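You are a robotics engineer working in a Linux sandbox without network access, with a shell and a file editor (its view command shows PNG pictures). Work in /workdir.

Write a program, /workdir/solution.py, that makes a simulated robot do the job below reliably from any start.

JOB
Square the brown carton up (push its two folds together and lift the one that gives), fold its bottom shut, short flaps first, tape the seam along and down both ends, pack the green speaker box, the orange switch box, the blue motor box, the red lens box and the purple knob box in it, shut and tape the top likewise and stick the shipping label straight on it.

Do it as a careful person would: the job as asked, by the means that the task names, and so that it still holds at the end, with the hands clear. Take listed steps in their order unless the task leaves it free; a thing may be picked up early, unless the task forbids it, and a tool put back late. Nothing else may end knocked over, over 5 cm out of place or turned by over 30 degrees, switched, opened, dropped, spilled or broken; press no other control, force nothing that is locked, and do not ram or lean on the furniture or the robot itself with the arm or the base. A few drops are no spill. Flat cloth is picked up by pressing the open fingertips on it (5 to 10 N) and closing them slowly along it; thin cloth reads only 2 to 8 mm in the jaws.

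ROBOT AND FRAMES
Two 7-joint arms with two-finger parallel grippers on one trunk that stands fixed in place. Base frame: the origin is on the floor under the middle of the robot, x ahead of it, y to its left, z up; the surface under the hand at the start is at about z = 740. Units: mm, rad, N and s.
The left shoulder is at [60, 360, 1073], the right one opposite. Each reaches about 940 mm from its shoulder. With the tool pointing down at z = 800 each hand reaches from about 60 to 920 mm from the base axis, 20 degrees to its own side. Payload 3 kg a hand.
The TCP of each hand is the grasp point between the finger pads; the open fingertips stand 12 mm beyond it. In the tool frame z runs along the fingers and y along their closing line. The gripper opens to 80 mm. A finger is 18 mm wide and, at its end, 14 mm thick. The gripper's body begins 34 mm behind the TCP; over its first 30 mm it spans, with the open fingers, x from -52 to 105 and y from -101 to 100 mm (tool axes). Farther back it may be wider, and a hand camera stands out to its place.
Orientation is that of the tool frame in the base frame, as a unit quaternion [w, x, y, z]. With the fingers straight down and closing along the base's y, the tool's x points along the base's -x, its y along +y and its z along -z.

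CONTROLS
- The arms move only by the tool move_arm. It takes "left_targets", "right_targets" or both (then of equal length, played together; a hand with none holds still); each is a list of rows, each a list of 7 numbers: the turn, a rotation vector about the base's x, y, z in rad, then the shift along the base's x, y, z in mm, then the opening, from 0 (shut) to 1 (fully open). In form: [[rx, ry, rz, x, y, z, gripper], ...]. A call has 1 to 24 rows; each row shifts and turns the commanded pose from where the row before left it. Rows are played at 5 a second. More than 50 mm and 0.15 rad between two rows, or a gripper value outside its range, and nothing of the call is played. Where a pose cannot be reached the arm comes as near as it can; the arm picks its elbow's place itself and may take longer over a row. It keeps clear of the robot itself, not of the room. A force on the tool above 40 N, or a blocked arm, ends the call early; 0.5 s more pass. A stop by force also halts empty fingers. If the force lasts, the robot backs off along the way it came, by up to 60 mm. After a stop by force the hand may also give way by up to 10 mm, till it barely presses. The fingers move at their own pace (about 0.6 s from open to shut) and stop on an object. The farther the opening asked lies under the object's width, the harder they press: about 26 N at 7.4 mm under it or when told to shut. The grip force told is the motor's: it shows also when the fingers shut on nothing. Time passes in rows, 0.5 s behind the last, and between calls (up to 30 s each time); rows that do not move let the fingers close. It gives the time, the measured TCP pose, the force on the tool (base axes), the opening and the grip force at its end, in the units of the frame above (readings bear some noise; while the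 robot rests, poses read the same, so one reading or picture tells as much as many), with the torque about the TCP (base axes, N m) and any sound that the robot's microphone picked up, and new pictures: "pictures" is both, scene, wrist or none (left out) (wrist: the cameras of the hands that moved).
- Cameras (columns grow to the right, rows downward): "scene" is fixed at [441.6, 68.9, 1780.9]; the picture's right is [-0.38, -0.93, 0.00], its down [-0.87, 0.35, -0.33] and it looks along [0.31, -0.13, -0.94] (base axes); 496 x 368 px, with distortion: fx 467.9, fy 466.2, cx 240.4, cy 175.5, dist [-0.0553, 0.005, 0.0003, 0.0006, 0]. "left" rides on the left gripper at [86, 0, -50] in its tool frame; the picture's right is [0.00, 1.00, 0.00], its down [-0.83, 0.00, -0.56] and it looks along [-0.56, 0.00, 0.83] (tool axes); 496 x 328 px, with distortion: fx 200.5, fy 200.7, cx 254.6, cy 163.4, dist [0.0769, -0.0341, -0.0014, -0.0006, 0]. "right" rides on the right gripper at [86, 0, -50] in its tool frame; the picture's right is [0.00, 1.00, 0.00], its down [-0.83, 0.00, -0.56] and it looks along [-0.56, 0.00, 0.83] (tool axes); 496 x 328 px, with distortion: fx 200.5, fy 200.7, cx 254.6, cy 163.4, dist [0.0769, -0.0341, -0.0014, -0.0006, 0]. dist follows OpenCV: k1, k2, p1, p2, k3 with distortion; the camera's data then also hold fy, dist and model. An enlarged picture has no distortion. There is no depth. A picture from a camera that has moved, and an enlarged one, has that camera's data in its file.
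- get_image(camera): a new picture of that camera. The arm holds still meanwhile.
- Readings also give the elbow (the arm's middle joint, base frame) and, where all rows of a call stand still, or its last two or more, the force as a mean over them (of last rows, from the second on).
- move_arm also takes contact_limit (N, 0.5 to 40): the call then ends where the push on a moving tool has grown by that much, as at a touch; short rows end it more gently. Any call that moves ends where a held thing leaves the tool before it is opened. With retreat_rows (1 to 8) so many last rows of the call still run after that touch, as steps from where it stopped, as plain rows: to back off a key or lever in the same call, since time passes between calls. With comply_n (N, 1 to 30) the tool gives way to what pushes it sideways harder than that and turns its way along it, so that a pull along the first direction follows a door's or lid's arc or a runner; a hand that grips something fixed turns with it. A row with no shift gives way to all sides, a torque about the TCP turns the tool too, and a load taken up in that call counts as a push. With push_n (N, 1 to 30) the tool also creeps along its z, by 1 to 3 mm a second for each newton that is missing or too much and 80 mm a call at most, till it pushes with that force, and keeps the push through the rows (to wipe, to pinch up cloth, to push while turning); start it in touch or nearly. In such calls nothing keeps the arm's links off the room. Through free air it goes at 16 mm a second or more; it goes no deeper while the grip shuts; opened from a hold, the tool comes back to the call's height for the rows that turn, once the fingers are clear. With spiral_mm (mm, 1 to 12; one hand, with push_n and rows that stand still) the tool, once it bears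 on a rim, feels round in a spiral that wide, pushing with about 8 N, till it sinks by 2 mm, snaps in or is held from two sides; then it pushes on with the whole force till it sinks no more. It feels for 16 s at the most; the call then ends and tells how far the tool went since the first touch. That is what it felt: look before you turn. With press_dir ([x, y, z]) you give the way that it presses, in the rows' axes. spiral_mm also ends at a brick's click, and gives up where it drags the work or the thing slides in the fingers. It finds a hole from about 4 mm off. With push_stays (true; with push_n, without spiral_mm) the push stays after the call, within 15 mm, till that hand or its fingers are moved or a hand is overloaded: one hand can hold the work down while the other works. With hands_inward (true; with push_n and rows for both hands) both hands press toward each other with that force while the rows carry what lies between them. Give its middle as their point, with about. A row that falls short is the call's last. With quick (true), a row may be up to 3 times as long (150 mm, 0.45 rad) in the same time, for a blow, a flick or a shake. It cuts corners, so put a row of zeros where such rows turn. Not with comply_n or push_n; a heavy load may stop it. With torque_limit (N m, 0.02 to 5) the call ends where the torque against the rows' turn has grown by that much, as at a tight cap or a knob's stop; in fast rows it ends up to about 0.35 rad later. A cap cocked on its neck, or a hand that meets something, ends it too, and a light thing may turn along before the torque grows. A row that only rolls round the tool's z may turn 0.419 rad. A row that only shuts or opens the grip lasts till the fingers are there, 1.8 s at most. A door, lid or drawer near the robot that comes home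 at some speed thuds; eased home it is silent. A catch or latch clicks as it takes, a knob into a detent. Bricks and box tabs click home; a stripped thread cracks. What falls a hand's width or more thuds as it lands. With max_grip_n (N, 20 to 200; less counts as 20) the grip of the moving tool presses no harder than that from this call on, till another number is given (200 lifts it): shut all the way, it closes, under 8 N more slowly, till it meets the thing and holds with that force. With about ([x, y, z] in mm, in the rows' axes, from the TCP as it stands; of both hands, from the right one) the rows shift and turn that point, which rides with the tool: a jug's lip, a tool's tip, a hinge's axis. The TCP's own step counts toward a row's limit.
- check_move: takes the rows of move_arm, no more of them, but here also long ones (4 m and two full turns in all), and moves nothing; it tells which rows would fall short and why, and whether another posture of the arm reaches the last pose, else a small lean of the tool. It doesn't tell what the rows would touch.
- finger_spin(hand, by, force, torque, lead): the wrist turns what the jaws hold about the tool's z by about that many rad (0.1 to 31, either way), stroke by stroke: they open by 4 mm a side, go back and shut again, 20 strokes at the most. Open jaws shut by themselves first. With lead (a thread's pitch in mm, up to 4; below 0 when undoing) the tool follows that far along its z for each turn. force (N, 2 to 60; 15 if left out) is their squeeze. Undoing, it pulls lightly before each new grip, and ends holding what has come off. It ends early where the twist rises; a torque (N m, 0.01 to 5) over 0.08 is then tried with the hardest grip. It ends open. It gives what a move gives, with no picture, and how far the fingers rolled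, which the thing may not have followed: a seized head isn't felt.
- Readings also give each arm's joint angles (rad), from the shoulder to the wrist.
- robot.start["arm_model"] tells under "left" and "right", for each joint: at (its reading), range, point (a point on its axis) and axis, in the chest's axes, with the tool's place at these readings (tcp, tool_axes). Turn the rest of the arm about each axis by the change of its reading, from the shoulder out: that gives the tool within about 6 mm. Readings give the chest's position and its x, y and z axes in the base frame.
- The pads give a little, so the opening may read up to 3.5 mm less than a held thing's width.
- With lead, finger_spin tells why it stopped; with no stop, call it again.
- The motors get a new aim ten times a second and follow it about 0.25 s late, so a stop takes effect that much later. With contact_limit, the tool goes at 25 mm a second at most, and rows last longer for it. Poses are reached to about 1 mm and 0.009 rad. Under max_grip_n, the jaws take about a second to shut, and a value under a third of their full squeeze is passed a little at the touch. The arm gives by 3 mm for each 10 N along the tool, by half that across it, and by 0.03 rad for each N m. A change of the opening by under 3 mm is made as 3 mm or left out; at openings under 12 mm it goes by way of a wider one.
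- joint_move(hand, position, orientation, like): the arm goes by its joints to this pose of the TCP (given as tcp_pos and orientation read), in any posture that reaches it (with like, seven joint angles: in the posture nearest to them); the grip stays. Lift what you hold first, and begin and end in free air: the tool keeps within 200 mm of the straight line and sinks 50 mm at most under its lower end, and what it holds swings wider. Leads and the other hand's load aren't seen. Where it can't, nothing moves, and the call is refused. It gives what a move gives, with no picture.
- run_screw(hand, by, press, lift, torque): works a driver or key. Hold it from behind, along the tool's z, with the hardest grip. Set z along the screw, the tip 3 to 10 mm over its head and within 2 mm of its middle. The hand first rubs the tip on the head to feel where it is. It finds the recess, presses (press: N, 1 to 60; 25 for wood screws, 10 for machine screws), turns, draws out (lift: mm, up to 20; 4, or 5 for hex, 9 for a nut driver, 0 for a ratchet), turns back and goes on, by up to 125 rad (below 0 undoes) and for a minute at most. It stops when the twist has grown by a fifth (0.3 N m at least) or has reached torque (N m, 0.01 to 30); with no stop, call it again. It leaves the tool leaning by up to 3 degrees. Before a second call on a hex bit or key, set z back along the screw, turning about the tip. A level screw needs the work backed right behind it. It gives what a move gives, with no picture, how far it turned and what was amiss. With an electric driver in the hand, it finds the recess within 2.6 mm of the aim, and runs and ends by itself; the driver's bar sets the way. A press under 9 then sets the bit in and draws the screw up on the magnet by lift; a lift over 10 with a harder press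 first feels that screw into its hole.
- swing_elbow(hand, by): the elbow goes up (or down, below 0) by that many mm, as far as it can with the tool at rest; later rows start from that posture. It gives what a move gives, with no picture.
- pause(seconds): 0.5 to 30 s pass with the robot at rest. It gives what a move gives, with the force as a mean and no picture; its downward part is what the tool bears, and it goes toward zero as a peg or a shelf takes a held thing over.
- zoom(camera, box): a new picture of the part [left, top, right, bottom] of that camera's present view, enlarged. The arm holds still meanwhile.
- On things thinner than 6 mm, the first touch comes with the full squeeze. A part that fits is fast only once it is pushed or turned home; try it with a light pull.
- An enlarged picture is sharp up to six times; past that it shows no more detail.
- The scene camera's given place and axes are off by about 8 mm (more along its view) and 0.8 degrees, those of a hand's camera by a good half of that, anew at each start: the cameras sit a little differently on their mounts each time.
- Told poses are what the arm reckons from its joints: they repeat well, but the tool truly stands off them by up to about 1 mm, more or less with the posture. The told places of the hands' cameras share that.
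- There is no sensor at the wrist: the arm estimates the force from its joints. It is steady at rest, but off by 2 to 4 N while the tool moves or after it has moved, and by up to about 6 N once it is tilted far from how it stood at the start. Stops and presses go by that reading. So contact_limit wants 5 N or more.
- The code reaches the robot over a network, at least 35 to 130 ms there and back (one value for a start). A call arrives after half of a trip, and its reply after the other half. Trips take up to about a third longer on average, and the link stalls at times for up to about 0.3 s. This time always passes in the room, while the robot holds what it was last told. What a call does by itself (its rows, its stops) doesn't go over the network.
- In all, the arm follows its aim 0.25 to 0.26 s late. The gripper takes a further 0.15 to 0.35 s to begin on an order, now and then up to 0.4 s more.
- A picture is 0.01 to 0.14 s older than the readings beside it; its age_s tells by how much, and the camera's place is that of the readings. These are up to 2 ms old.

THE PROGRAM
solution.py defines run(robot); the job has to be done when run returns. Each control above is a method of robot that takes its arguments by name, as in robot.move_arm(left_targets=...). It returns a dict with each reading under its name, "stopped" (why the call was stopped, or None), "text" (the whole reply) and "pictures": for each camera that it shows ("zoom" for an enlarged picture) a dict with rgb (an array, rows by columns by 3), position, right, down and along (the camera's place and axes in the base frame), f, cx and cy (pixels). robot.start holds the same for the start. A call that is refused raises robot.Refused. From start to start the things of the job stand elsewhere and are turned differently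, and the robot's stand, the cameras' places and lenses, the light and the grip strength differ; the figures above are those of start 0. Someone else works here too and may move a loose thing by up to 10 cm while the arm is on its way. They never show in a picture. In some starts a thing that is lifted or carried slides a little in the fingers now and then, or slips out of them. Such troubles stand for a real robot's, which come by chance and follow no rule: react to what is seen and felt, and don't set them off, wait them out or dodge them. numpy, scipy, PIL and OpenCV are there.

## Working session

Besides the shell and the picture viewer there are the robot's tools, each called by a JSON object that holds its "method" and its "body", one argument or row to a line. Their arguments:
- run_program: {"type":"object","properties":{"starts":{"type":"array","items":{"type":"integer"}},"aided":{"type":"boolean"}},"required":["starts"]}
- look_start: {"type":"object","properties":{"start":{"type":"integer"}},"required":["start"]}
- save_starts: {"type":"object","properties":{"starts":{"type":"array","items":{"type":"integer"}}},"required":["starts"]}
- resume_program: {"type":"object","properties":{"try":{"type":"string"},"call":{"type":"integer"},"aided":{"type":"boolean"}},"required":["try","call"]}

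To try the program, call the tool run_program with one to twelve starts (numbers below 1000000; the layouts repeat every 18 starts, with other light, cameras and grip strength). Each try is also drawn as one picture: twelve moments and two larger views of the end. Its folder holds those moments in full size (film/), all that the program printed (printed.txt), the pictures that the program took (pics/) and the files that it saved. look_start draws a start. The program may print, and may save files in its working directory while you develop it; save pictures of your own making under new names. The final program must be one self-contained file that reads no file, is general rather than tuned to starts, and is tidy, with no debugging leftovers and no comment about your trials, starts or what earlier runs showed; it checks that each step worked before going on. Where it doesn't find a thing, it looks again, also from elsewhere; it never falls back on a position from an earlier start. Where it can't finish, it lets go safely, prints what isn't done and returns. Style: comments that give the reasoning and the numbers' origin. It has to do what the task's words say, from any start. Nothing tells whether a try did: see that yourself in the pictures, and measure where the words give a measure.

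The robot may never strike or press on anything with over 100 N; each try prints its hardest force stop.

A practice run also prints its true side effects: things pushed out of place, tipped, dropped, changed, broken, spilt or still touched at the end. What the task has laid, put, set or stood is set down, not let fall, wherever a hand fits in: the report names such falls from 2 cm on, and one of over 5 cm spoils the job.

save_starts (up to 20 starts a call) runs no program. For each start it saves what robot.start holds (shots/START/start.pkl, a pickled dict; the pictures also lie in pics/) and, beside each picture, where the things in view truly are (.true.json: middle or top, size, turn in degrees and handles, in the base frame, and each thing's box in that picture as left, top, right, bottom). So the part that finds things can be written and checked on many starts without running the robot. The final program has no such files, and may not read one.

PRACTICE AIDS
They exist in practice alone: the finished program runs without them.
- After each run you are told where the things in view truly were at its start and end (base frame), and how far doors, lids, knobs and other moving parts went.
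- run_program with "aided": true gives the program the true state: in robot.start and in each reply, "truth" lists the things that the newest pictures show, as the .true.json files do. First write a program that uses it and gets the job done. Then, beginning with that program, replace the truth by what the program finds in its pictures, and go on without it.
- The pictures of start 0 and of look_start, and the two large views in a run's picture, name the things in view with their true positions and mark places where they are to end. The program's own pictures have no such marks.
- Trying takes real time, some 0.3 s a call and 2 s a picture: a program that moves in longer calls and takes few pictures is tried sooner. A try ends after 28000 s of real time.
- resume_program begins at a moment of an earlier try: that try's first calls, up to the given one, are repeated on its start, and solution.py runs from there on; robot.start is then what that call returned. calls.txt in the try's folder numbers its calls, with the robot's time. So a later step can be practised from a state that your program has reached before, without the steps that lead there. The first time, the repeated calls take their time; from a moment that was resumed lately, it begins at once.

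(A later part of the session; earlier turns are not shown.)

```bash
cd /workdir && cat src/g_job.py src/h_run.py | sed -n 1,470p
```

```text
# ---------------------------------------------------------------- the job

class Job:
    """The steps of the job, and what is known of the things."""

    def __init__(self, robot):
        self.arms = Arms(robot)
        self.eyes = Eyes(self.arms)
        self.boxes, self.bare, self.views, self.flaws = {}, FLOOR_PLACES, [], []
        self.spot = self.label = self.gun = self.flat = self.lying = self.carton = None

    def attempt(self, act):
        """Do something; if it goes wrong, say so and get the hands clear."""
        try:
            act()
        except Trouble as trouble:
            print("Drawing back:", trouble)
            self.arms.draw_back()

    def until(self, done, act, goes=4):
        """Act and check, again and again. The check also finds out how things stand for the next go."""
        for _ in range(goes):
            self.attempt(act)
            if done():
                return True
        return False

    def must(self, done, act, complaint, goes=4):
        if not self.until(done, act, goes):
            raise Trouble(complaint)

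    # ---- finding things

    def survey(self):
        """Find all the things, and choose the spot on which the carton is worked on."""
        views = self.eyes.survey()
        left, right = views[0::2], views[1::2]

        def find(hand, finder, views, name, z):
            found, share = best_of(map(finder, views))
            # What the survey missed is sought from the middle of that hand's half of the table.
            return found if share > 0.6 else self.eyes.search(hand, finder, vec(750, 300 * SIDE[hand], z), name)[0]

        for colour in BOXES:
            self.boxes[colour] = find("left", lambda view: find_box(view, colour), left[:2] + left[3:4],
                                      colour + " box", BOX_TOP)
        self.gun = find("right", find_gun, right[:2], "tape gun", GUN_LEVEL)
        self.label = find("right", find_label, right, "label", LABEL_LEVEL)
        # The carton is sought outward from the table's middle; it is looked at again before it is touched.
        self.flat = find_card([right[1], right[3], left[3]], flat_shape, vec(690, -40, -90))[0]
        # The gun's roll swings out 180 mm beyond the carton's middle and must clear the label's near end.
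        self.spot = vec(np.clip(self.label[0] - 235, 630, 660), -5, 0); check('survey', self)

    def see(self, *cases):
        """Look at the carton. Gives which of the cases (shape, guess) fits it best, and with what numbers."""
        shape, guess = cases[0]
        middle = np.vstack(shape(guess)).mean(axis=0)
        for bearing, tilt, enough in ((65, 38, 0.7), (50, 42, 0.65), (80, 45, 0.55)):
            self.views = self.eyes.overview(middle, bearing, tilt)
            fits = [find_card(self.views, shape, guess) for shape, guess in cases]
            # The first case is the expected one, and wins a near tie.
            case = int(np.argmax([share - 0.02 * (number > 0) for number, (_, share) in enumerate(fits)]))
            say(self.arms, 'see', case, fits[case][0], *['%.2f' % share for _, share in fits], angles())
            if fits[case][1] > enough:
                return case, fits[case][0]
        raise Trouble("the carton is not as it should be")

    def standing(self, flaps):
        """The case that the carton stands where it was, with its flaps at these angles."""
        return standing_shape(self.carton.foot), np.r_[self.carton.centre[:2], self.carton.seam, flaps]

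    def stands(self, found):
        """Take note of the standing carton. It looks the same after half a turn: the nearer bearing is the true one."""
        seam = self.carton.seam + wrap(found[2] - self.carton.seam, 180)
        self.carton = Carton(found, seam, self.carton.foot, tuple(np.clip(found[3:], -110, 95)))
        return np.array(self.carton.flaps)

    def see_flaps(self, *guesses):
        """Find the standing carton. Gives the angles of its flaps: left, right, far and near."""
        return self.stands(self.see(*map(self.standing, guesses))[1])

    def has_moved(self, hand, flaps):
        """A glance with the idle hand while the other one works: is the carton still there?"""
        found, share = find_card([self.eyes.view(hand)], *self.standing(flaps)); say(self.arms, 'glance', found, '%.2f' % share, angles())
        return share > 0.55 and np.linalg.norm(level(found) - self.carton.centre) > 15

    def off_the_spot(self, seam=SEAM):
        return np.linalg.norm(self.carton.centre - self.spot) > 18 or abs(self.carton.seam - seam) > 6

    # ---- the boxes

    def look_for_box(self, colour):
        """Find a box anew, and note which others have moved. One that has fallen on a narrow side is laid flat."""
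        for _ in range(3):
            near = level(self.boxes[colour], BOX_TOP)
            found, view = self.eyes.search("left", lambda view: find_box_any_way_up(view, colour), near, colour + " box")
            self.boxes[colour], height = found[:3], found[5]
            if height == BOX_SIZE[2]:
                break
            over_box(self.arms, found); say(self.arms, 'standing', colour, found, box_truth(colour))
            lay_box_flat(self.arms, found, height)
        for other in self.boxes:
            found, share = find_box(view, other)
            if share > 0.8 and 12 < np.linalg.norm(level(found - self.boxes[other])) < 150:
                self.boxes[other] = found; say(self.arms, 'moved', other, found, box_truth(other))
        return self.boxes[colour]

    def take_box(self, colour):
        """Grasp a box. One that is out of reach or hemmed in is first slid to where there is room."""
        for slides_left in (3, 2, 1, 0):
            box = self.look_for_box(colour)
            if self.carton and self.carton.centre[1] > -60 and under_flaps(box, self.carton, 0):
                pull_aside(self.arms, self.carton, EY * (-100 - self.carton.centre[1]))
                raise Trouble("the %s box lay under the carton's flaps" % colour)
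            way = way_to_room(box, [self.boxes[other] for other in self.boxes if other != colour], self.carton)[1]
            say(self.arms, colour, box, box_truth(colour), way)
            over_box(self.arms, box)
            if not way.any() or not slides_left:
                return grasp_box(self.arms, self.eyes, colour, box)
            slide_box(self.arms, box, way)
            self.boxes[colour] = box + way

    def clear_the_spot(self):
        """Put aside the boxes that lie where the carton is to be worked on."""
        arms, carton, plan = self.arms, Carton(self.spot, SEAM, SHUT_END), []

        def blocked(colour, place):
            return any(overlap(place, (80, 55), self.boxes[other], (80, 55)) for other in self.boxes if other != colour)

        def park():
            colour, place = plan[0]
            self.take_box(colour)
            places = [self.boxes[colour]] if blocked(colour, place) else [place, self.boxes[colour]]
            self.boxes[colour] = set_box_down(arms, *places)
            if self.boxes[colour] is place:
                del plan[0]
            else:
                plan.clear()
                for other in self.boxes:
                    self.look_for_box(other)

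        def clear():
            if not plan or blocked(*plan[0]):
                plan[:] = parking_moves(self.boxes, carton)
            return not plan

        arms.home(*HANDS)
        if not clear():
            self.must(clear, park, "the boxes could not be put aside", 14)

    def look_in(self):
        """Look into the carton, and note where its floor is bare. A box comes to lie a fifth beyond its grasp point."""
        arms = self.arms
        if arms.aim["left"][0][1] > 150:   # the hand has drawn back
            self.see_flaps(self.carton.flaps)
            arms.home(*HANDS)
            over_box(arms, self.carton.centre)
        arms.one("left", in_carton(self.carton, (0, 990, 0)))
        view = self.eyes.view("left")
        self.bare = [place for place in FLOOR_PLACES if is_bare(view, self.carton, place[0] * 1.2, 54)]; say(arms, 'bare', self.bare)
        return view

    def pack_box(self, colour, tried):
        """Put one box in the carton, on which the right hand's camera keeps an eye."""
        arms = self.arms

        def put():
            arms.one("right", looking(self.carton.at(0, 0, 0), 85, 52, 500))
            self.take_box(colour)
            place = min(self.bare + TOP_PLACES, key=tried.count)
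            try:
                arms.one("left", (level(arms.aim["left"][0], 950), None), in_carton(self.carton, place, 950))
                if self.has_moved("right", self.carton.flaps):
                    raise Trouble("the carton has moved")
                tried.append(place)
                put_in(arms, self.carton, place)
            except Trouble:
                if arms.holds("left", 40):
                    arms.rise("left", 950)
                    set_box_down(arms, self.boxes[colour])
                raise

        def packed():
            view = self.look_in()
            if not is_packed(view, colour, self.carton):
                return False
            if is_bare(view, self.carton, 0, 30):
                self.attempt(lambda: widen_gap(arms, self.carton))
                self.look_in()
            return True

        self.must(packed, put, "the %s box could not be packed" % colour, 8)
        del self.boxes[colour]

    def pack(self):
        self.arms.home("right")
        tried = list(TOP_PLACES)   # so a bare place on the floor has two tries before a box goes on top
        for colour in BOXES:
            self.pack_box(colour, tried)
        self.see_flaps(self.carton.flaps)

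    # ---- the carton

    def square(self):
        def act():
            for slides_left in (3, 2, 1, 0):
                self.arms.home(*HANDS)
                if np.all(abs(self.flat - FLAT_PLACE) < (12, 12, 4)) or not slides_left:
                    return square_up(self.arms, self.flat)
                slide_flat(self.arms, self.flat)
                self.flat = self.see((flat_shape, FLAT_PLACE))[1]

        def squared():
            case, found = self.see((lying_shape(OPEN_END), np.r_[FLAT_PLACE[:2] - (0, 143), 0, 0]), (flat_shape, self.flat))
            if case:
                self.flat = found
            else:
                self.lying = found
            return not case and abs(found[3]) < 12

        self.flat = self.see((flat_shape, self.flat))[1]
        self.must(squared, act, "the carton could not be squared up")

    def stand(self, foot):
        """Stand the lying carton on its far end, which reaches foot mm from the walls' middle."""
        def act():
            self.arms.home("right")
            if self.lying is None:
                carry_by_flap(self.arms, self.carton, self.spot)
            else:
                stand_up(self.arms, self.lying, foot, self.spot)

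        def stood():
            self.carton = Carton(self.spot, SEAM, foot)
            case, found = self.see(self.standing(STANDING), (lying_shape(foot), lain))
            self.lying = found if case else None
            if not case:
                self.stands(found)
            return not case and not self.off_the_spot()

        lain = self.lying
        self.must(stood, act, "the carton could not be stood up")

    def shut(self, empty):
        """Fold the upper end shut. Short flaps go in as deep as there is room: to 148 degrees, or to 112 over the boxes.
        They come to rest at about 0.6 of that; a flap that stays at over 20 degrees has been folded."""
        def shorts_in():
            rest, longs = 88 if empty else 65, self.carton.flaps[2:]
            cases = [(left, right, *longs) for left in (rest, self.carton.flaps[0])
                     for right in (rest, self.carton.flaps[1])]
            return min(self.see_flaps(*cases)[:2]) > 20

        def longs_in():
            cases = [(80, 80, far, near) for far in (48, self.carton.flaps[2]) for near in (48, self.carton.flaps[3])]
            return min(self.see_flaps(*cases)[2:]) > 25

        self.must(shorts_in, lambda: fold_short_flaps(self.arms, self.carton, 148 if empty else 112),
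                  "the short flaps do not stay in")
        if not empty:
            # Packing may have shifted the carton, and the far flap's tip is only just within reach.
            self.turn_to(SEAM)
        self.must(longs_in, lambda: fold_long_flaps(self.arms, self.carton, empty), "the long flaps do not stay in")

    def turn_to(self, seam):
        """Turn the shut carton, stroke by stroke, and bring it to the spot."""
        def stroke():
            # Both arms reach round the carton while the line between the hands bears 50 to 147 degrees.
            missing = seam - self.carton.seam
            firsts = [first for first in self.carton.seam % 90 + vec(0, 90) if 45 < first < 147]
            first = min(firsts, key=lambda first: abs(first + missing - 105))
            self.carton = turn_carton(self.arms, self.carton, first, np.clip(first + missing, 50, 140), self.spot)

        def there():
            self.see_flaps(self.carton.flaps, (80, 80, 48, 48))
            return not self.off_the_spot(seam)

        if self.off_the_spot(seam):
            self.must(there, stroke, "the carton could not be turned", 7)
        self.carton = Carton(self.carton.centre, self.carton.seam % 180, self.carton.foot, self.carton.flaps)

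    def look_for_gun(self):
        """Where the gun lies and which way up: its handle's middle, and its yaw, dip and roll."""
        near, views = vec(self.carton.centre[0] + 70, (self.gun[1] - 340) / 2, GUN_LEVEL), []
        self.arms.home("right")

        def look(*stop):
            self.arms.one("right", looking(near, *stop), may_stop=True)
            views.append(self.eyes.view("right"))

        # Six numbers take three views. With each further view, a poorer fit will do.
        look(-10, 30, 520)
        look(35, 35, 400)
        for *stop, enough in ((-50, 35, 400, 0.5), (-5, 25, 380, 0.4), (-30, 50, 450, 0.3)):
            look(*stop)
            found, share = find_fallen_gun(views); say(self.arms, 'fallen', len(views), found, '%.2f' % share, true_fallen())
            if share > enough:
                return found
        raise Trouble("the tape gun is not to be seen")

    def put_gun_back(self):
        """Bring a gun that has fallen, or was set down on the way, back to its place.
        Each go takes it one stage nearer: from standing to lying, from plate up to plate down, and then home."""
        arms, way, free = self.arms, low_way(self.gun, self.carton)[::-1], self.carton.centre - EY * 375

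        def act():
            yaw, upness = fallen[3] % 360, gun_frame(*fallen[3:])[2, 2]
            if fallen[2] > TABLE + 130 and 90 < yaw < 150 and gun_frame(*fallen[3:])[2, 1] < -0.5:
                retake_gun(arms, fallen)
                lay_gun_down(arms, within_reach(self.gun), self.carton); say(arms, 'retaken')
            elif abs(upness) < 0.55:
                topple_gun(arms, fallen, free); say(arms, 'toppled')
            elif upness > 0:
                slide_gun(arms, fallen, way, self.label); say(arms, 'slid')
            elif np.linalg.norm(level(fallen) - way[0][0]) > 80 or not 98 < yaw < 130 or upness > -0.95:
                slide_gun(arms, fallen, [(way[0][0], 112)], self.label); say(arms, 'slid free')
            else:
                turn_gun(arms, fallen, free + (140, 45, 0)); say(arms, 'turned')
            arms.rise("right", 960)

        def back():
            fallen[:] = self.look_for_gun()
            return any(lies_near(fallen, place, 20, 12) for place in (self.gun, within_reach(self.gun)))

        fallen = np.zeros(6)
        if not back():
            self.must(back, act, "the tape gun could not be put back", 8)

    def fetch_gun(self):
        """Take the gun. Where someone has moved it, that is its place from now on."""
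        try:
            gun = take_gun(self.arms, self.eyes, self.gun)
        except Trouble:
            self.arms.draw_back()
            found = self.look_for_gun()
            if lies_near(found, self.gun, 130, 35):
                self.gun = vec(*found[:2], wrap(found[3]))
            else:
                self.put_gun_back()
            raise
        if np.linalg.norm(level(gun - self.gun)) > 35:
            self.gun = gun

    def tape_half(self):
        """Tape the right end and the right half of the seam."""
        arms = self.arms

        def act():
            self.turn_to(SEAM)
            hold_seam(arms, self.carton)
            if self.has_moved("right", SHUT):
                raise Trouble("the carton has moved")
            self.fetch_gun()
            try:
                lay_strip(arms, self.eyes, within_reach(self.gun), self.carton)
            except Trouble:
                arms.draw_back()
                self.put_gun_back()
                raise
            release_seam(arms, self.carton)

        def taped():
            arms.home("right")
            arms.one("right", looking(self.carton.at(-70, 0, SHUT_END), 100, 50, 300))
            view = self.eyes.view("right")
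            self.see_flaps(SHUT, (80, 80, 48, 48))
            return bare_spots([view] + self.views, self.carton) == 0

        if not self.until(taped, act, 9):
            if min(self.carton.flaps[2:]) < 75:
                raise Trouble("the tape does not hold")
            self.flaws.append("the tape has gaps")

    def tape(self):
        """No arm reaches round both ends with the gun, so two strips overlap in the middle of the seam."""
        self.tape_half()
        self.turn_to(SEAM - 180)
        self.tape_half()

    def turn_over(self):
        """Two quarter turns: the carton is laid on its side, and stood up again by an open flap."""
        def act():
            self.turn_to(90)
            tip_over(self.arms, self.carton)

        def lies():
            guess = np.r_[(self.spot + EX * 30)[:2], 0, 0]
            case, found = self.see((lying_shape(SHUT_END), guess), self.standing(SHUT))
            if case:
                self.stands(found)
            self.lying = found
            return not case

        self.must(lies, act, "the carton could not be tipped over")
        self.stand(SHUT_END)

    def spread(self):
        self.must(lambda: max(self.see_flaps((-63, -63, -53, -53), self.carton.flaps)) < -40,
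                  lambda: spread_flaps(self.arms, self.carton), "the top flaps do not stay out")

    def put_label(self):
        """Take the label from the feeder and stick it on. Only a label that lies flat shows its true size."""
        arms, top = self.arms, self.carton.at(0, 0, SHUT_END + 1)[2]

        def take():
            arms.home("right")
            self.label = self.eyes.search("right", find_label, level(self.label, LABEL_LEVEL), "label")[0]; say(arms, 'label', self.label, lab(arms, None))
            take_label(arms, self.label)

        def stick():
            if not arms.holds("right", LABEL_THICKNESS / 2):
                return press_label(arms, self.carton, LABEL_PRESSES)
            arms.one("left", looking(self.carton.at(0, 0, 0), -85, 52, 500))
            if self.has_moved("left", SHUT):
                self.see_flaps(SHUT)
            stick_label(arms, self.carton)

        def stuck():
            self.see_flaps(SHUT)
            found, share = best_of(find_label(view, top) for view in self.views); say(arms, 'end', found, share, lab(arms, None))
            return share > 0.6 and abs(wrap(found[2] - self.carton.seam, 180)) < 8

        self.must(lambda: arms.holds("right", LABEL_THICKNESS / 2), take, "the label could not be taken")
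        self.must(stuck, stick, "the label is not seen to lie flat and straight", 2)

    def steps(self):
        return [("find the things", self.survey),
                ("make room for the carton", self.clear_the_spot),
                ("square the carton up", self.square),
                ("stand it bottom up", lambda: self.stand(OPEN_END)),
                ("fold its bottom shut", lambda: self.shut(True)),
                ("tape its bottom", self.tape),
                ("turn it over", self.turn_over),
                ("spread its top flaps", self.spread),
                ("pack the five boxes", self.pack),
                ("fold its top shut", lambda: self.shut(False)),
                ("tape its top", self.tape),
                ("stick the label on", self.put_label)]


def run(robot):
    job = Job(robot)
    steps = job.steps()
    try:
        while steps:
            steps[0][1]()
            del steps[0]
    except Exception as trouble:   # whatever it is, the hands have to come away safely
        print("Cannot go on:", trouble)
        print("Not done:", ", ".join(name for name, _ in steps))
    for flaw in job.flaws:
        print("Not as it should be:", flaw)
    try:
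        job.arms.draw_back()
        job.arms.move(**{hand: [(None, None, 1.0)] for hand in HANDS})
    except Trouble as trouble:
        print("The hands could not be brought home:", trouble)
```

```bash
cd /workdir && head -5 runs/090_start8023/calls.txt | cut -c1-300; grep -c . runs/090_start8023/calls.txt; grep -n "stop" runs/090_start8023/calls.txt | cut -c1-260 | head -40; cat src/d_tape.py | sed -n 1,175p
```

```text
1 1.4 s joint_move
2 3.3 s joint_move
3 4.1 s move_arm
4 4.2 s get_image
5 4.3 s get_image
981


# ---------------------------------------------------------------- the tape gun

# The gun lies on its side plate. In its own frame x runs from the handle's middle to the head,
# y toward the roll's side and z away from the plate. These are its measures in that frame.
GUN_GRASP, GUN_BUTT, GUN_ROLL, GUN_ROLLER = vec(45, 0, 0), vec(-42, 0, 0), vec(130, 25, 0), vec(234, -35, 0)
ROLL_RADIUS, ROLLER_RADIUS = 55.0, 12.5
GUN_LEVEL = TABLE + 29   # the height of its middle as it lies
# The hand leans 26 degrees toward the gun's head: so its body rests on the handle and the gun cannot pivot.
GUN_HOLD = upright(EX, 26)


def disc(centre, radius, heights):
    return vec(*[centre + heading(angle) * radius + EZ * z for angle in range(0, 360, 20) for z in heights])


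HANDLE = block((-58, 69), (-8.5, 8.5), (-16, 16))
HUB, ROLL = disc(GUN_ROLL, 34, (24,)), disc(GUN_ROLL, ROLL_RADIUS, (-24, 24))


def gun_frame(yaw, dip=0, roll=0):
    """The gun's axes: turned to a bearing, its head dipped, and rolled so that its roll goes down."""
    return turn(EZ, yaw) @ turn(EY, dip) @ turn(EX, -roll)


def gun_shape(numbers):
    """The red parts of the lying gun: its handle, and the hub of its roll."""
    return posed([HANDLE + EZ * GUN_LEVEL, HUB + EZ * GUN_LEVEL], *numbers)


def find_gun(view):
    """x, y and yaw of the lying gun, from any two red patches that lie about as far apart as handle and hub."""
    red = blobs(coloured(view, "red"), 60)
    middles = [middle_of(view, blob, GUN_LEVEL + 15) for blob in red]
    guesses = [(*handle[:2], bearing_of(hub - handle) - bearing_of(GUN_ROLL))
               for handle, hub in itertools.permutations(middles, 2) if 90 < np.linalg.norm(hub - handle) < 170]
    return best_fit([view], [filled(view, red)], gun_shape, guesses)


def carrying(point, *angles):
    """The hand's waypoint for the gun's grasp point and its yaw, dip and roll."""
    return point, gun_frame(*angles) @ GUN_HOLD


def gun_grasp(gun, up=0, twist=0):
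    return carrying(level(gun, GUN_LEVEL + up) + heading(gun[2]) * GUN_GRASP[0], gun[2] + twist)


def within_reach(gun):
    """The wrist cannot turn the camera nearer than 16 degrees to straight away from the shoulder.
    Where the gun points further right, the closing jaws swing it by what is missing."""
    grasp = gun_grasp(gun)[0]
    yaw = max(gun[2], bearing_of(grasp - SHOULDER["right"]) + 16)
    return np.r_[(grasp - heading(yaw) * GUN_GRASP[0])[:2], yaw]


def turn_elbow_in(arms):
    """Only in this posture does the right wrist's range span both the gun's place and the seam."""
    arms.home("right")
    arms.one("right", carrying(vec(680, -400, 1050), 100))
    arms.posture("right", *carrying(vec(680, -400, 1050), 60), (1.3, 0.8, -1.45, 2.0, 1.1, 1.3, 0.95))


def take_gun(arms, eyes, gun):
    """Look at the gun once more from above it and grasp it. Gives its place as it lies in the jaws."""
    turn_elbow_in(arms)
    arms.one("right", gun_grasp(within_reach(gun), 220, 12) + (1.0,))
    gun, share = find_gun(eyes.view("right")); say(arms, 'gun', gun, share, gun_truth(), J(arms, 'right'))
    if share < 0.6:
        raise Trouble("the tape gun is not where it was")
    gun = within_reach(gun)
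    arms.one("right", gun_grasp(gun, 120, 8) + (0.6,), gun_grasp(gun, 35))
    if not arms.one("right", gun_grasp(gun), step=5, contact_limit=20, may_stop=True) \
            and arms.position("right")[2] > GUN_LEVEL + 4:
        raise Trouble("the fingers came down on the tape gun")
    arms.set_grip("right", 0); say(arms, 'gun gripped', arms.width('right'), J(arms, 'right'))
    if not 17 < arms.width("right") < 28:   # the handle reads 22 mm
        raise Trouble("the fingers missed the tape gun's handle")
    arms.shift("right", EZ * 35, step=10)
    return gun


def carry_gun(arms, *way, **options):
    """Gently: the gun's weight lies far ahead of the jaws."""
    arms.one("right", *way, step=30, swing=0.1, **options)


def low_way(gun, carton):
    """The grasp point and yaw of the gun on its way from its place to the carton, which it travels low:
    back from beside the label's feeder, then round to the carton's right end."""
    place, (x, y, _) = level(gun) + heading(gun[2]) * GUN_GRASP[0], carton.centre
    return [(place, gun[2]), (vec(x - 35, place[1], 0), 20), (vec(x + 20, y - 425, 0), 60), (vec(x + 40, y - 375, 0), 100)]


def carried_low(gun, carton):
    return [carrying(level(point, GUN_LEVEL + 35), yaw) for point, yaw in low_way(gun, carton)]


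def roll_way(carton):
    """There, over free table, it is rolled on edge; it rises just enough for the roll and the hand."""
    return [carrying(carton.centre + (10, -380, 850), 108, 10, 45), carrying(carton.centre + (25, -365, 900), SEAM, 30, 90)]


def lay_gun_down(arms, gun, carton, *way):
    """Bring the gun back from the carton to its place.
    If it has slid in the jaws, it hangs lower than is reckoned with: so it comes down by feel."""
    low = carried_low(gun, carton)[::-1]
    carry_gun(arms, *way, *roll_way(carton)[::-1], low[0], contact_limit=15)
    carry_gun(arms, *low[1:])
    arms.one("right", gun_grasp(gun, 1), step=5, contact_limit=15, may_stop=True)
    arms.set_grip("right", 0.6)
    arms.one("right", gun_grasp(gun, 60), gun_grasp(gun, 220, 15))


def lay_strip(arms, eyes, gun, carton):
    """Bring the gun to the carton, tape the right end and the seam to beyond its middle, and put the gun back.
    The tape sticks where the roller presses with 5 N or more. Rolled up the end wall, the gun would twist in
    the jaws, so it is pressed on there three times, for 20 mm each. On the top it rolls, and the tape snaps
    as the gun lifts."""
    def roller(point, dip):
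        frame = gun_frame(carton.seam, dip, 90)
        return point - frame @ (GUN_ROLLER - GUN_GRASP), frame @ GUN_HOLD

    # The dips keep the handle so near to level that the press does not lever it out of the jaws,
    # and the blade off the card.
    def wall(depth, gap):
        return roller(carton.at(-(HALF_LONG + BOARD + ROLLER_RADIUS + gap), 0, SHUT_END - depth + gap * 0.4), 37)

    def seam(along, gap):
        return roller(carton.at(along, 0, SHUT_END + ROLLER_RADIUS + gap), 70)

    def check_grip():
        # The hand's camera sees the hub from 60 mm away: a slide of 3 mm changes a tenth of it.
        now = coloured(eyes.view("right"), "red"); say(arms, 'in hand %.2f' % (np.sum(now & grasped) / np.sum(now | grasped)), piv(arms))
        if np.sum(now & grasped) < 0.8 * np.sum(now | grasped):
            raise Trouble("the tape gun has slid in the fingers")

    def press(pose, where, first, normal):
        # Edge in until the tape is heard to come off the roll, or the card pushes back firmly.
        arms.one("right", pose(where, first + 4), step=8)
        free = arms.force("right") @ normal
        for gap in np.arange(first, -17, -1.5):
            arms.sounds = ""
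            arms.one("right", pose(where, gap), step=3)
            if "rip" in arms.sounds or arms.force("right") @ normal - free > 10:
                break
        say(arms, 'press %d %.1f' % (where, gap), free)
        return gap

    grasped = coloured(eyes.view("right"), "red")
    carry_gun(arms, *carried_low(gun, carton), *roll_way(carton))
    way_back = []
    try:
        check_grip()
        carry_gun(arms, wall(42, 20))
        gap = 2
        for depth in (42, 25, 7):
            gap = press(wall, depth, gap + 3, -carton.along)
            arms.one("right", wall(depth, gap + 10), step=5)
        check_grip()
        arms.one("right", wall(-15, gap + 10), step=10)
        way_back = [seam(-150, 100), wall(-40, 50)]
        arms.one("right", seam(-104, 7), step=10, swing=0.06)
        gap = press(seam, -104, 2, EZ)
        for along in range(-84, 17, 20):
            arms.one("right", seam(along, gap - 2), step=7); say(arms, along)
        arms.one("right", seam(along, 100), step=20); say(arms, 'lifted', piv(arms))
    finally:
        if arms.holds("right", 15):
            arms.shift("right", EZ * 15)
            lay_gun_down(arms, gun, carton, *way_back)


# ---------------------------------------------------------------- a tape gun that has fallen
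```

```bash
cd /workdir && cat > tmp/ver2.py <<'EOF'
import sys,glob,json,numpy as np,cv2
def load(run):
    out=[]
    for f in sorted(glob.glob('/workdir/runs/%s/pics/*.json'%run),key=lambda f:(int(f.split('/')[-1].split('_')[0]),f)):
        n,h=f.split('/')[-1][:-5].split('_')
        if h not in('left','right'): continue
        p=json.load(open(f)); p['file']=f[:-4]+'png'; p['n']=int(n); p['h']=h; out.append(p)
    return out
def crop(p,c,half,out=(210,150)):
    im=cv2.imread(p['file']); ax=np.column_stack([p[k] for k in('right','down','along')])
    s=(np.array(c)-p['position'])@ax; u=np.array([p['cx'],p['cy']])+p['f']*s[:2]/s[2]; r=half*p['f']/s[2]
    M=np.array([[out[0]/2/r,0,out[0]/2-u[0]*out[0]/2/r],[0,out[0]/2/r,out[1]/2-u[1]*out[0]/2/r]])
    return cv2.warpAffine(im,M,out,flags=cv2.INTER_CUBIC)
rows=[]
for run in sys.argv[1:]:
    P=load(run)
    d=np.array([np.cos(np.radians(100))*np.sin(np.radians(50)),np.sin(np.radians(100))*np.sin(np.radians(50)),-np.cos(np.radians(50))])
    T=[i for i,p in enumerate(P) if p['h']=='right' and np.dot(p['along'],d)>0.999]
    c=np.array(P[T[-1]]['position'])+d*300+np.array([np.cos(np.radians(115)),np.sin(np.radians(115)),0])*70; c[2]=820
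    L=[i for i,p in enumerate(P) if p['h']=='left' and i>T[1] and np.hypot(p['position'][0]-c[0],p['position'][1]-c[1])<150 and p['along'][2]<-0.9]
    lastin=L[-1]; bot=[i for i in T if i<L[0]]
    ims=[crop(P[bot[-1]+1],c,150),crop(P[bot[-1]+2],c,150),crop(P[lastin],c-[0,0,30],170),crop(P[T[-1]+1],c,150),crop(P[T[-1]+2],c,150),crop(P[-2],c,150)]
    r=np.hstack(ims); cv2.putText(r,run.split('start')[1]+' n%d'%len(T),(2,14),0,0.5,(0,255,255),1); rows.append(r)
cv2.imwrite('/workdir/tmp/m.png',np.vstack(rows))
EOF
python3 tmp/ver2.py 090_start8010 090_start8011 090_start8012 090_start8014 090_start8016 090_start8018 && cp tmp/m.png tmp/m1.png && python3 tmp/ver2.py 090_start8019 090_start8020 090_start8022 090_start8023 090_start8025 090_start8026
```

```text
(no output)
```

View /workdir/tmp/m1.png

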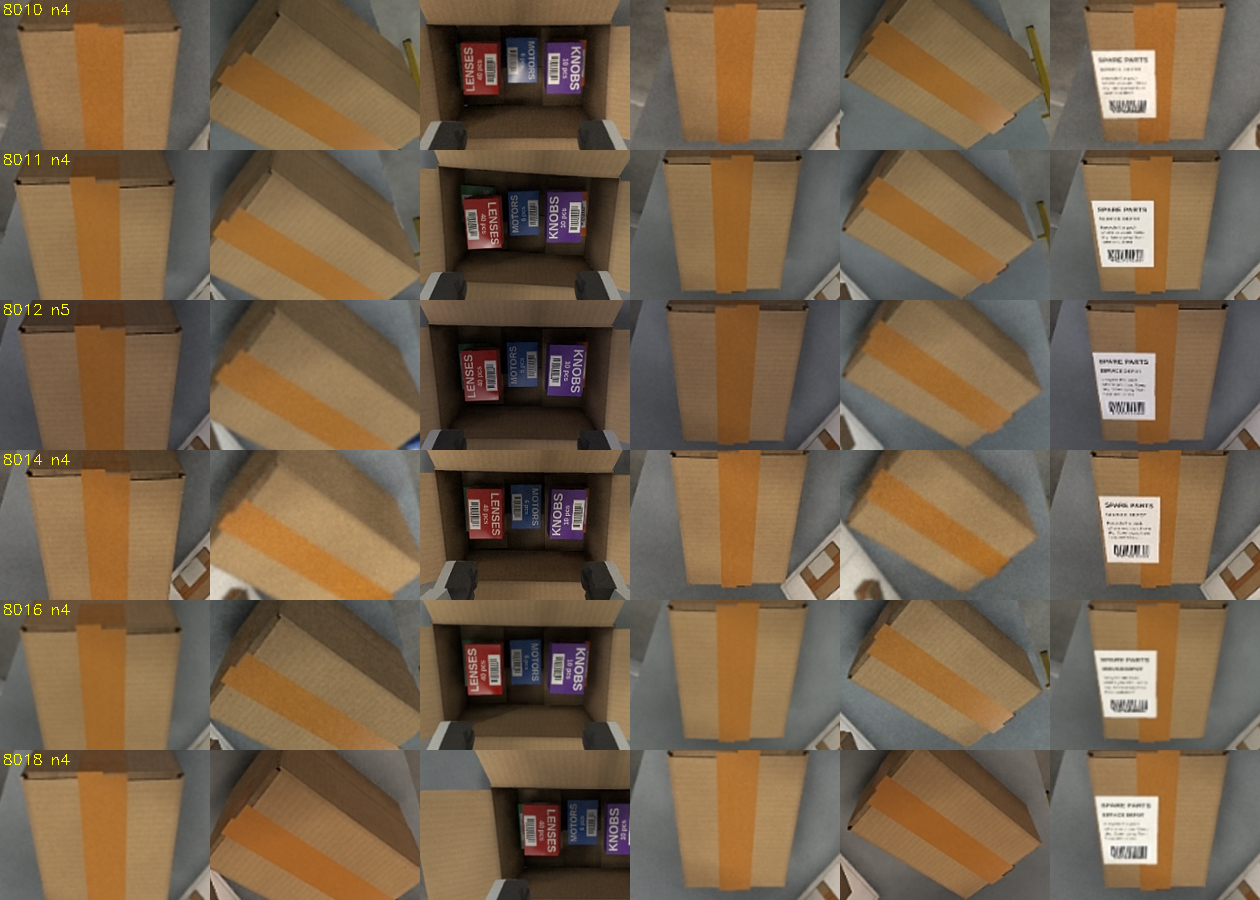

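View /workdir/tmp/m.png

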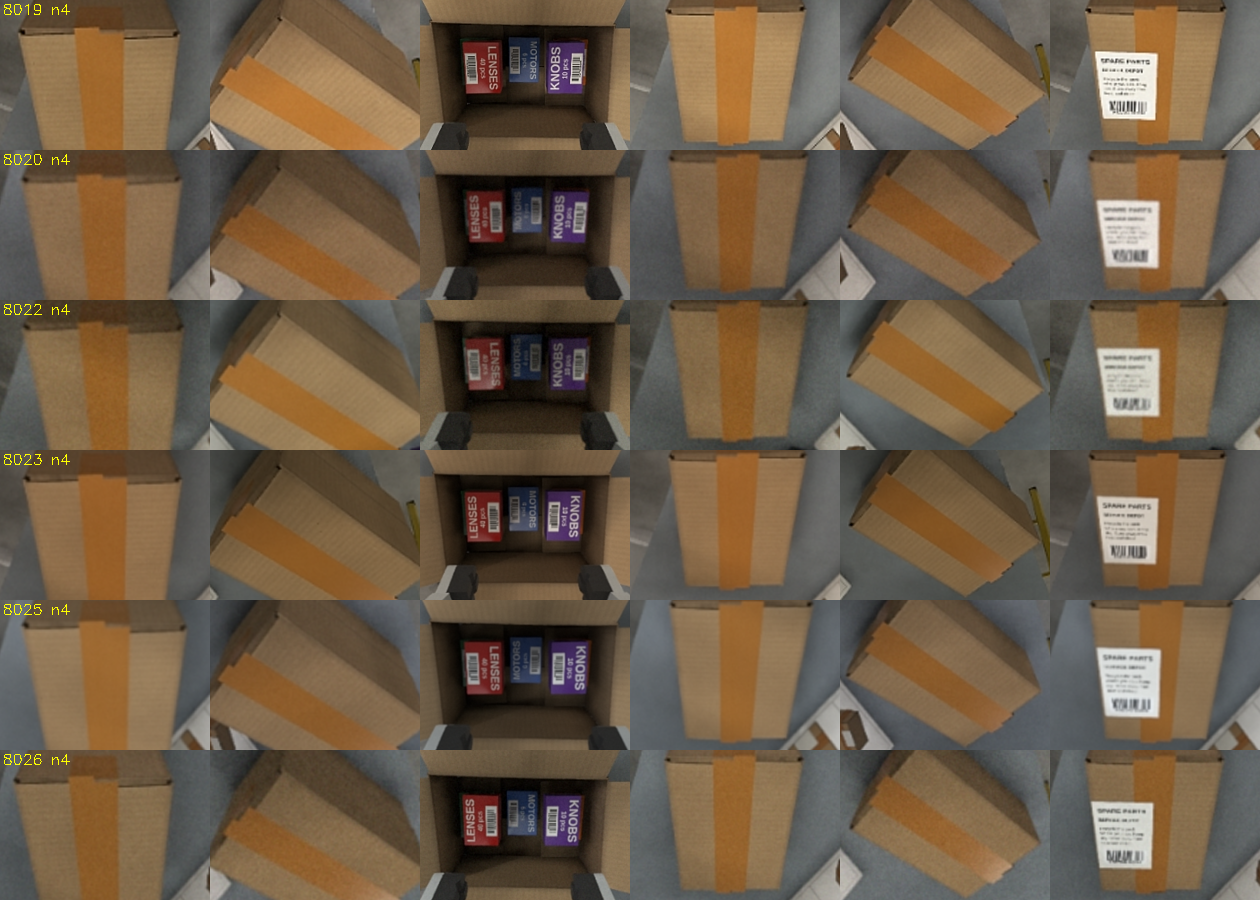

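```bash
cd /workdir && cat > tmp/ver3.py <<'EOF'
src=open('/workdir/tmp/ver2.py').read().split('rows=[]')[0]; exec(src)
rows=[]
for run in sys.argv[1:]:
    P=load(run)
    d=np.array([np.cos(np.radians(100))*np.sin(np.radians(50)),np.sin(np.radians(100))*np.sin(np.radians(50)),-np.cos(np.radians(50))])
    T=[i for i,p in enumerate(P) if p['h']=='right' and np.dot(p['along'],d)>0.999]
    ims=[]
    for i in T[:5]:
        c=np.array(P[i]['position'])+d*300-np.array([np.cos(np.radians(115)),np.sin(np.radians(115)),0])*43-[0,0,25]
        im=crop(P[i],c,85,(128,140)).astype(float); ims.append(np.clip(im*130/im.mean(),0,255).astype(np.uint8))
    ims+=[ims[0]*0]*(5-len(ims))
    r=np.hstack(ims); cv2.putText(r,run.split('start')[1],(2,14),0,0.5,(0,255,255),1); rows.append(r)
rows+=[rows[0]*0]*(len(rows)%2)
cv2.imwrite('/workdir/tmp/m.png',np.vstack([np.hstack(rows[i:i+2]) for i in range(0,len(rows),2)]))
EOF
python3 tmp/ver3.py $(ls runs | grep ^090_)
```

```text
(no output)
```

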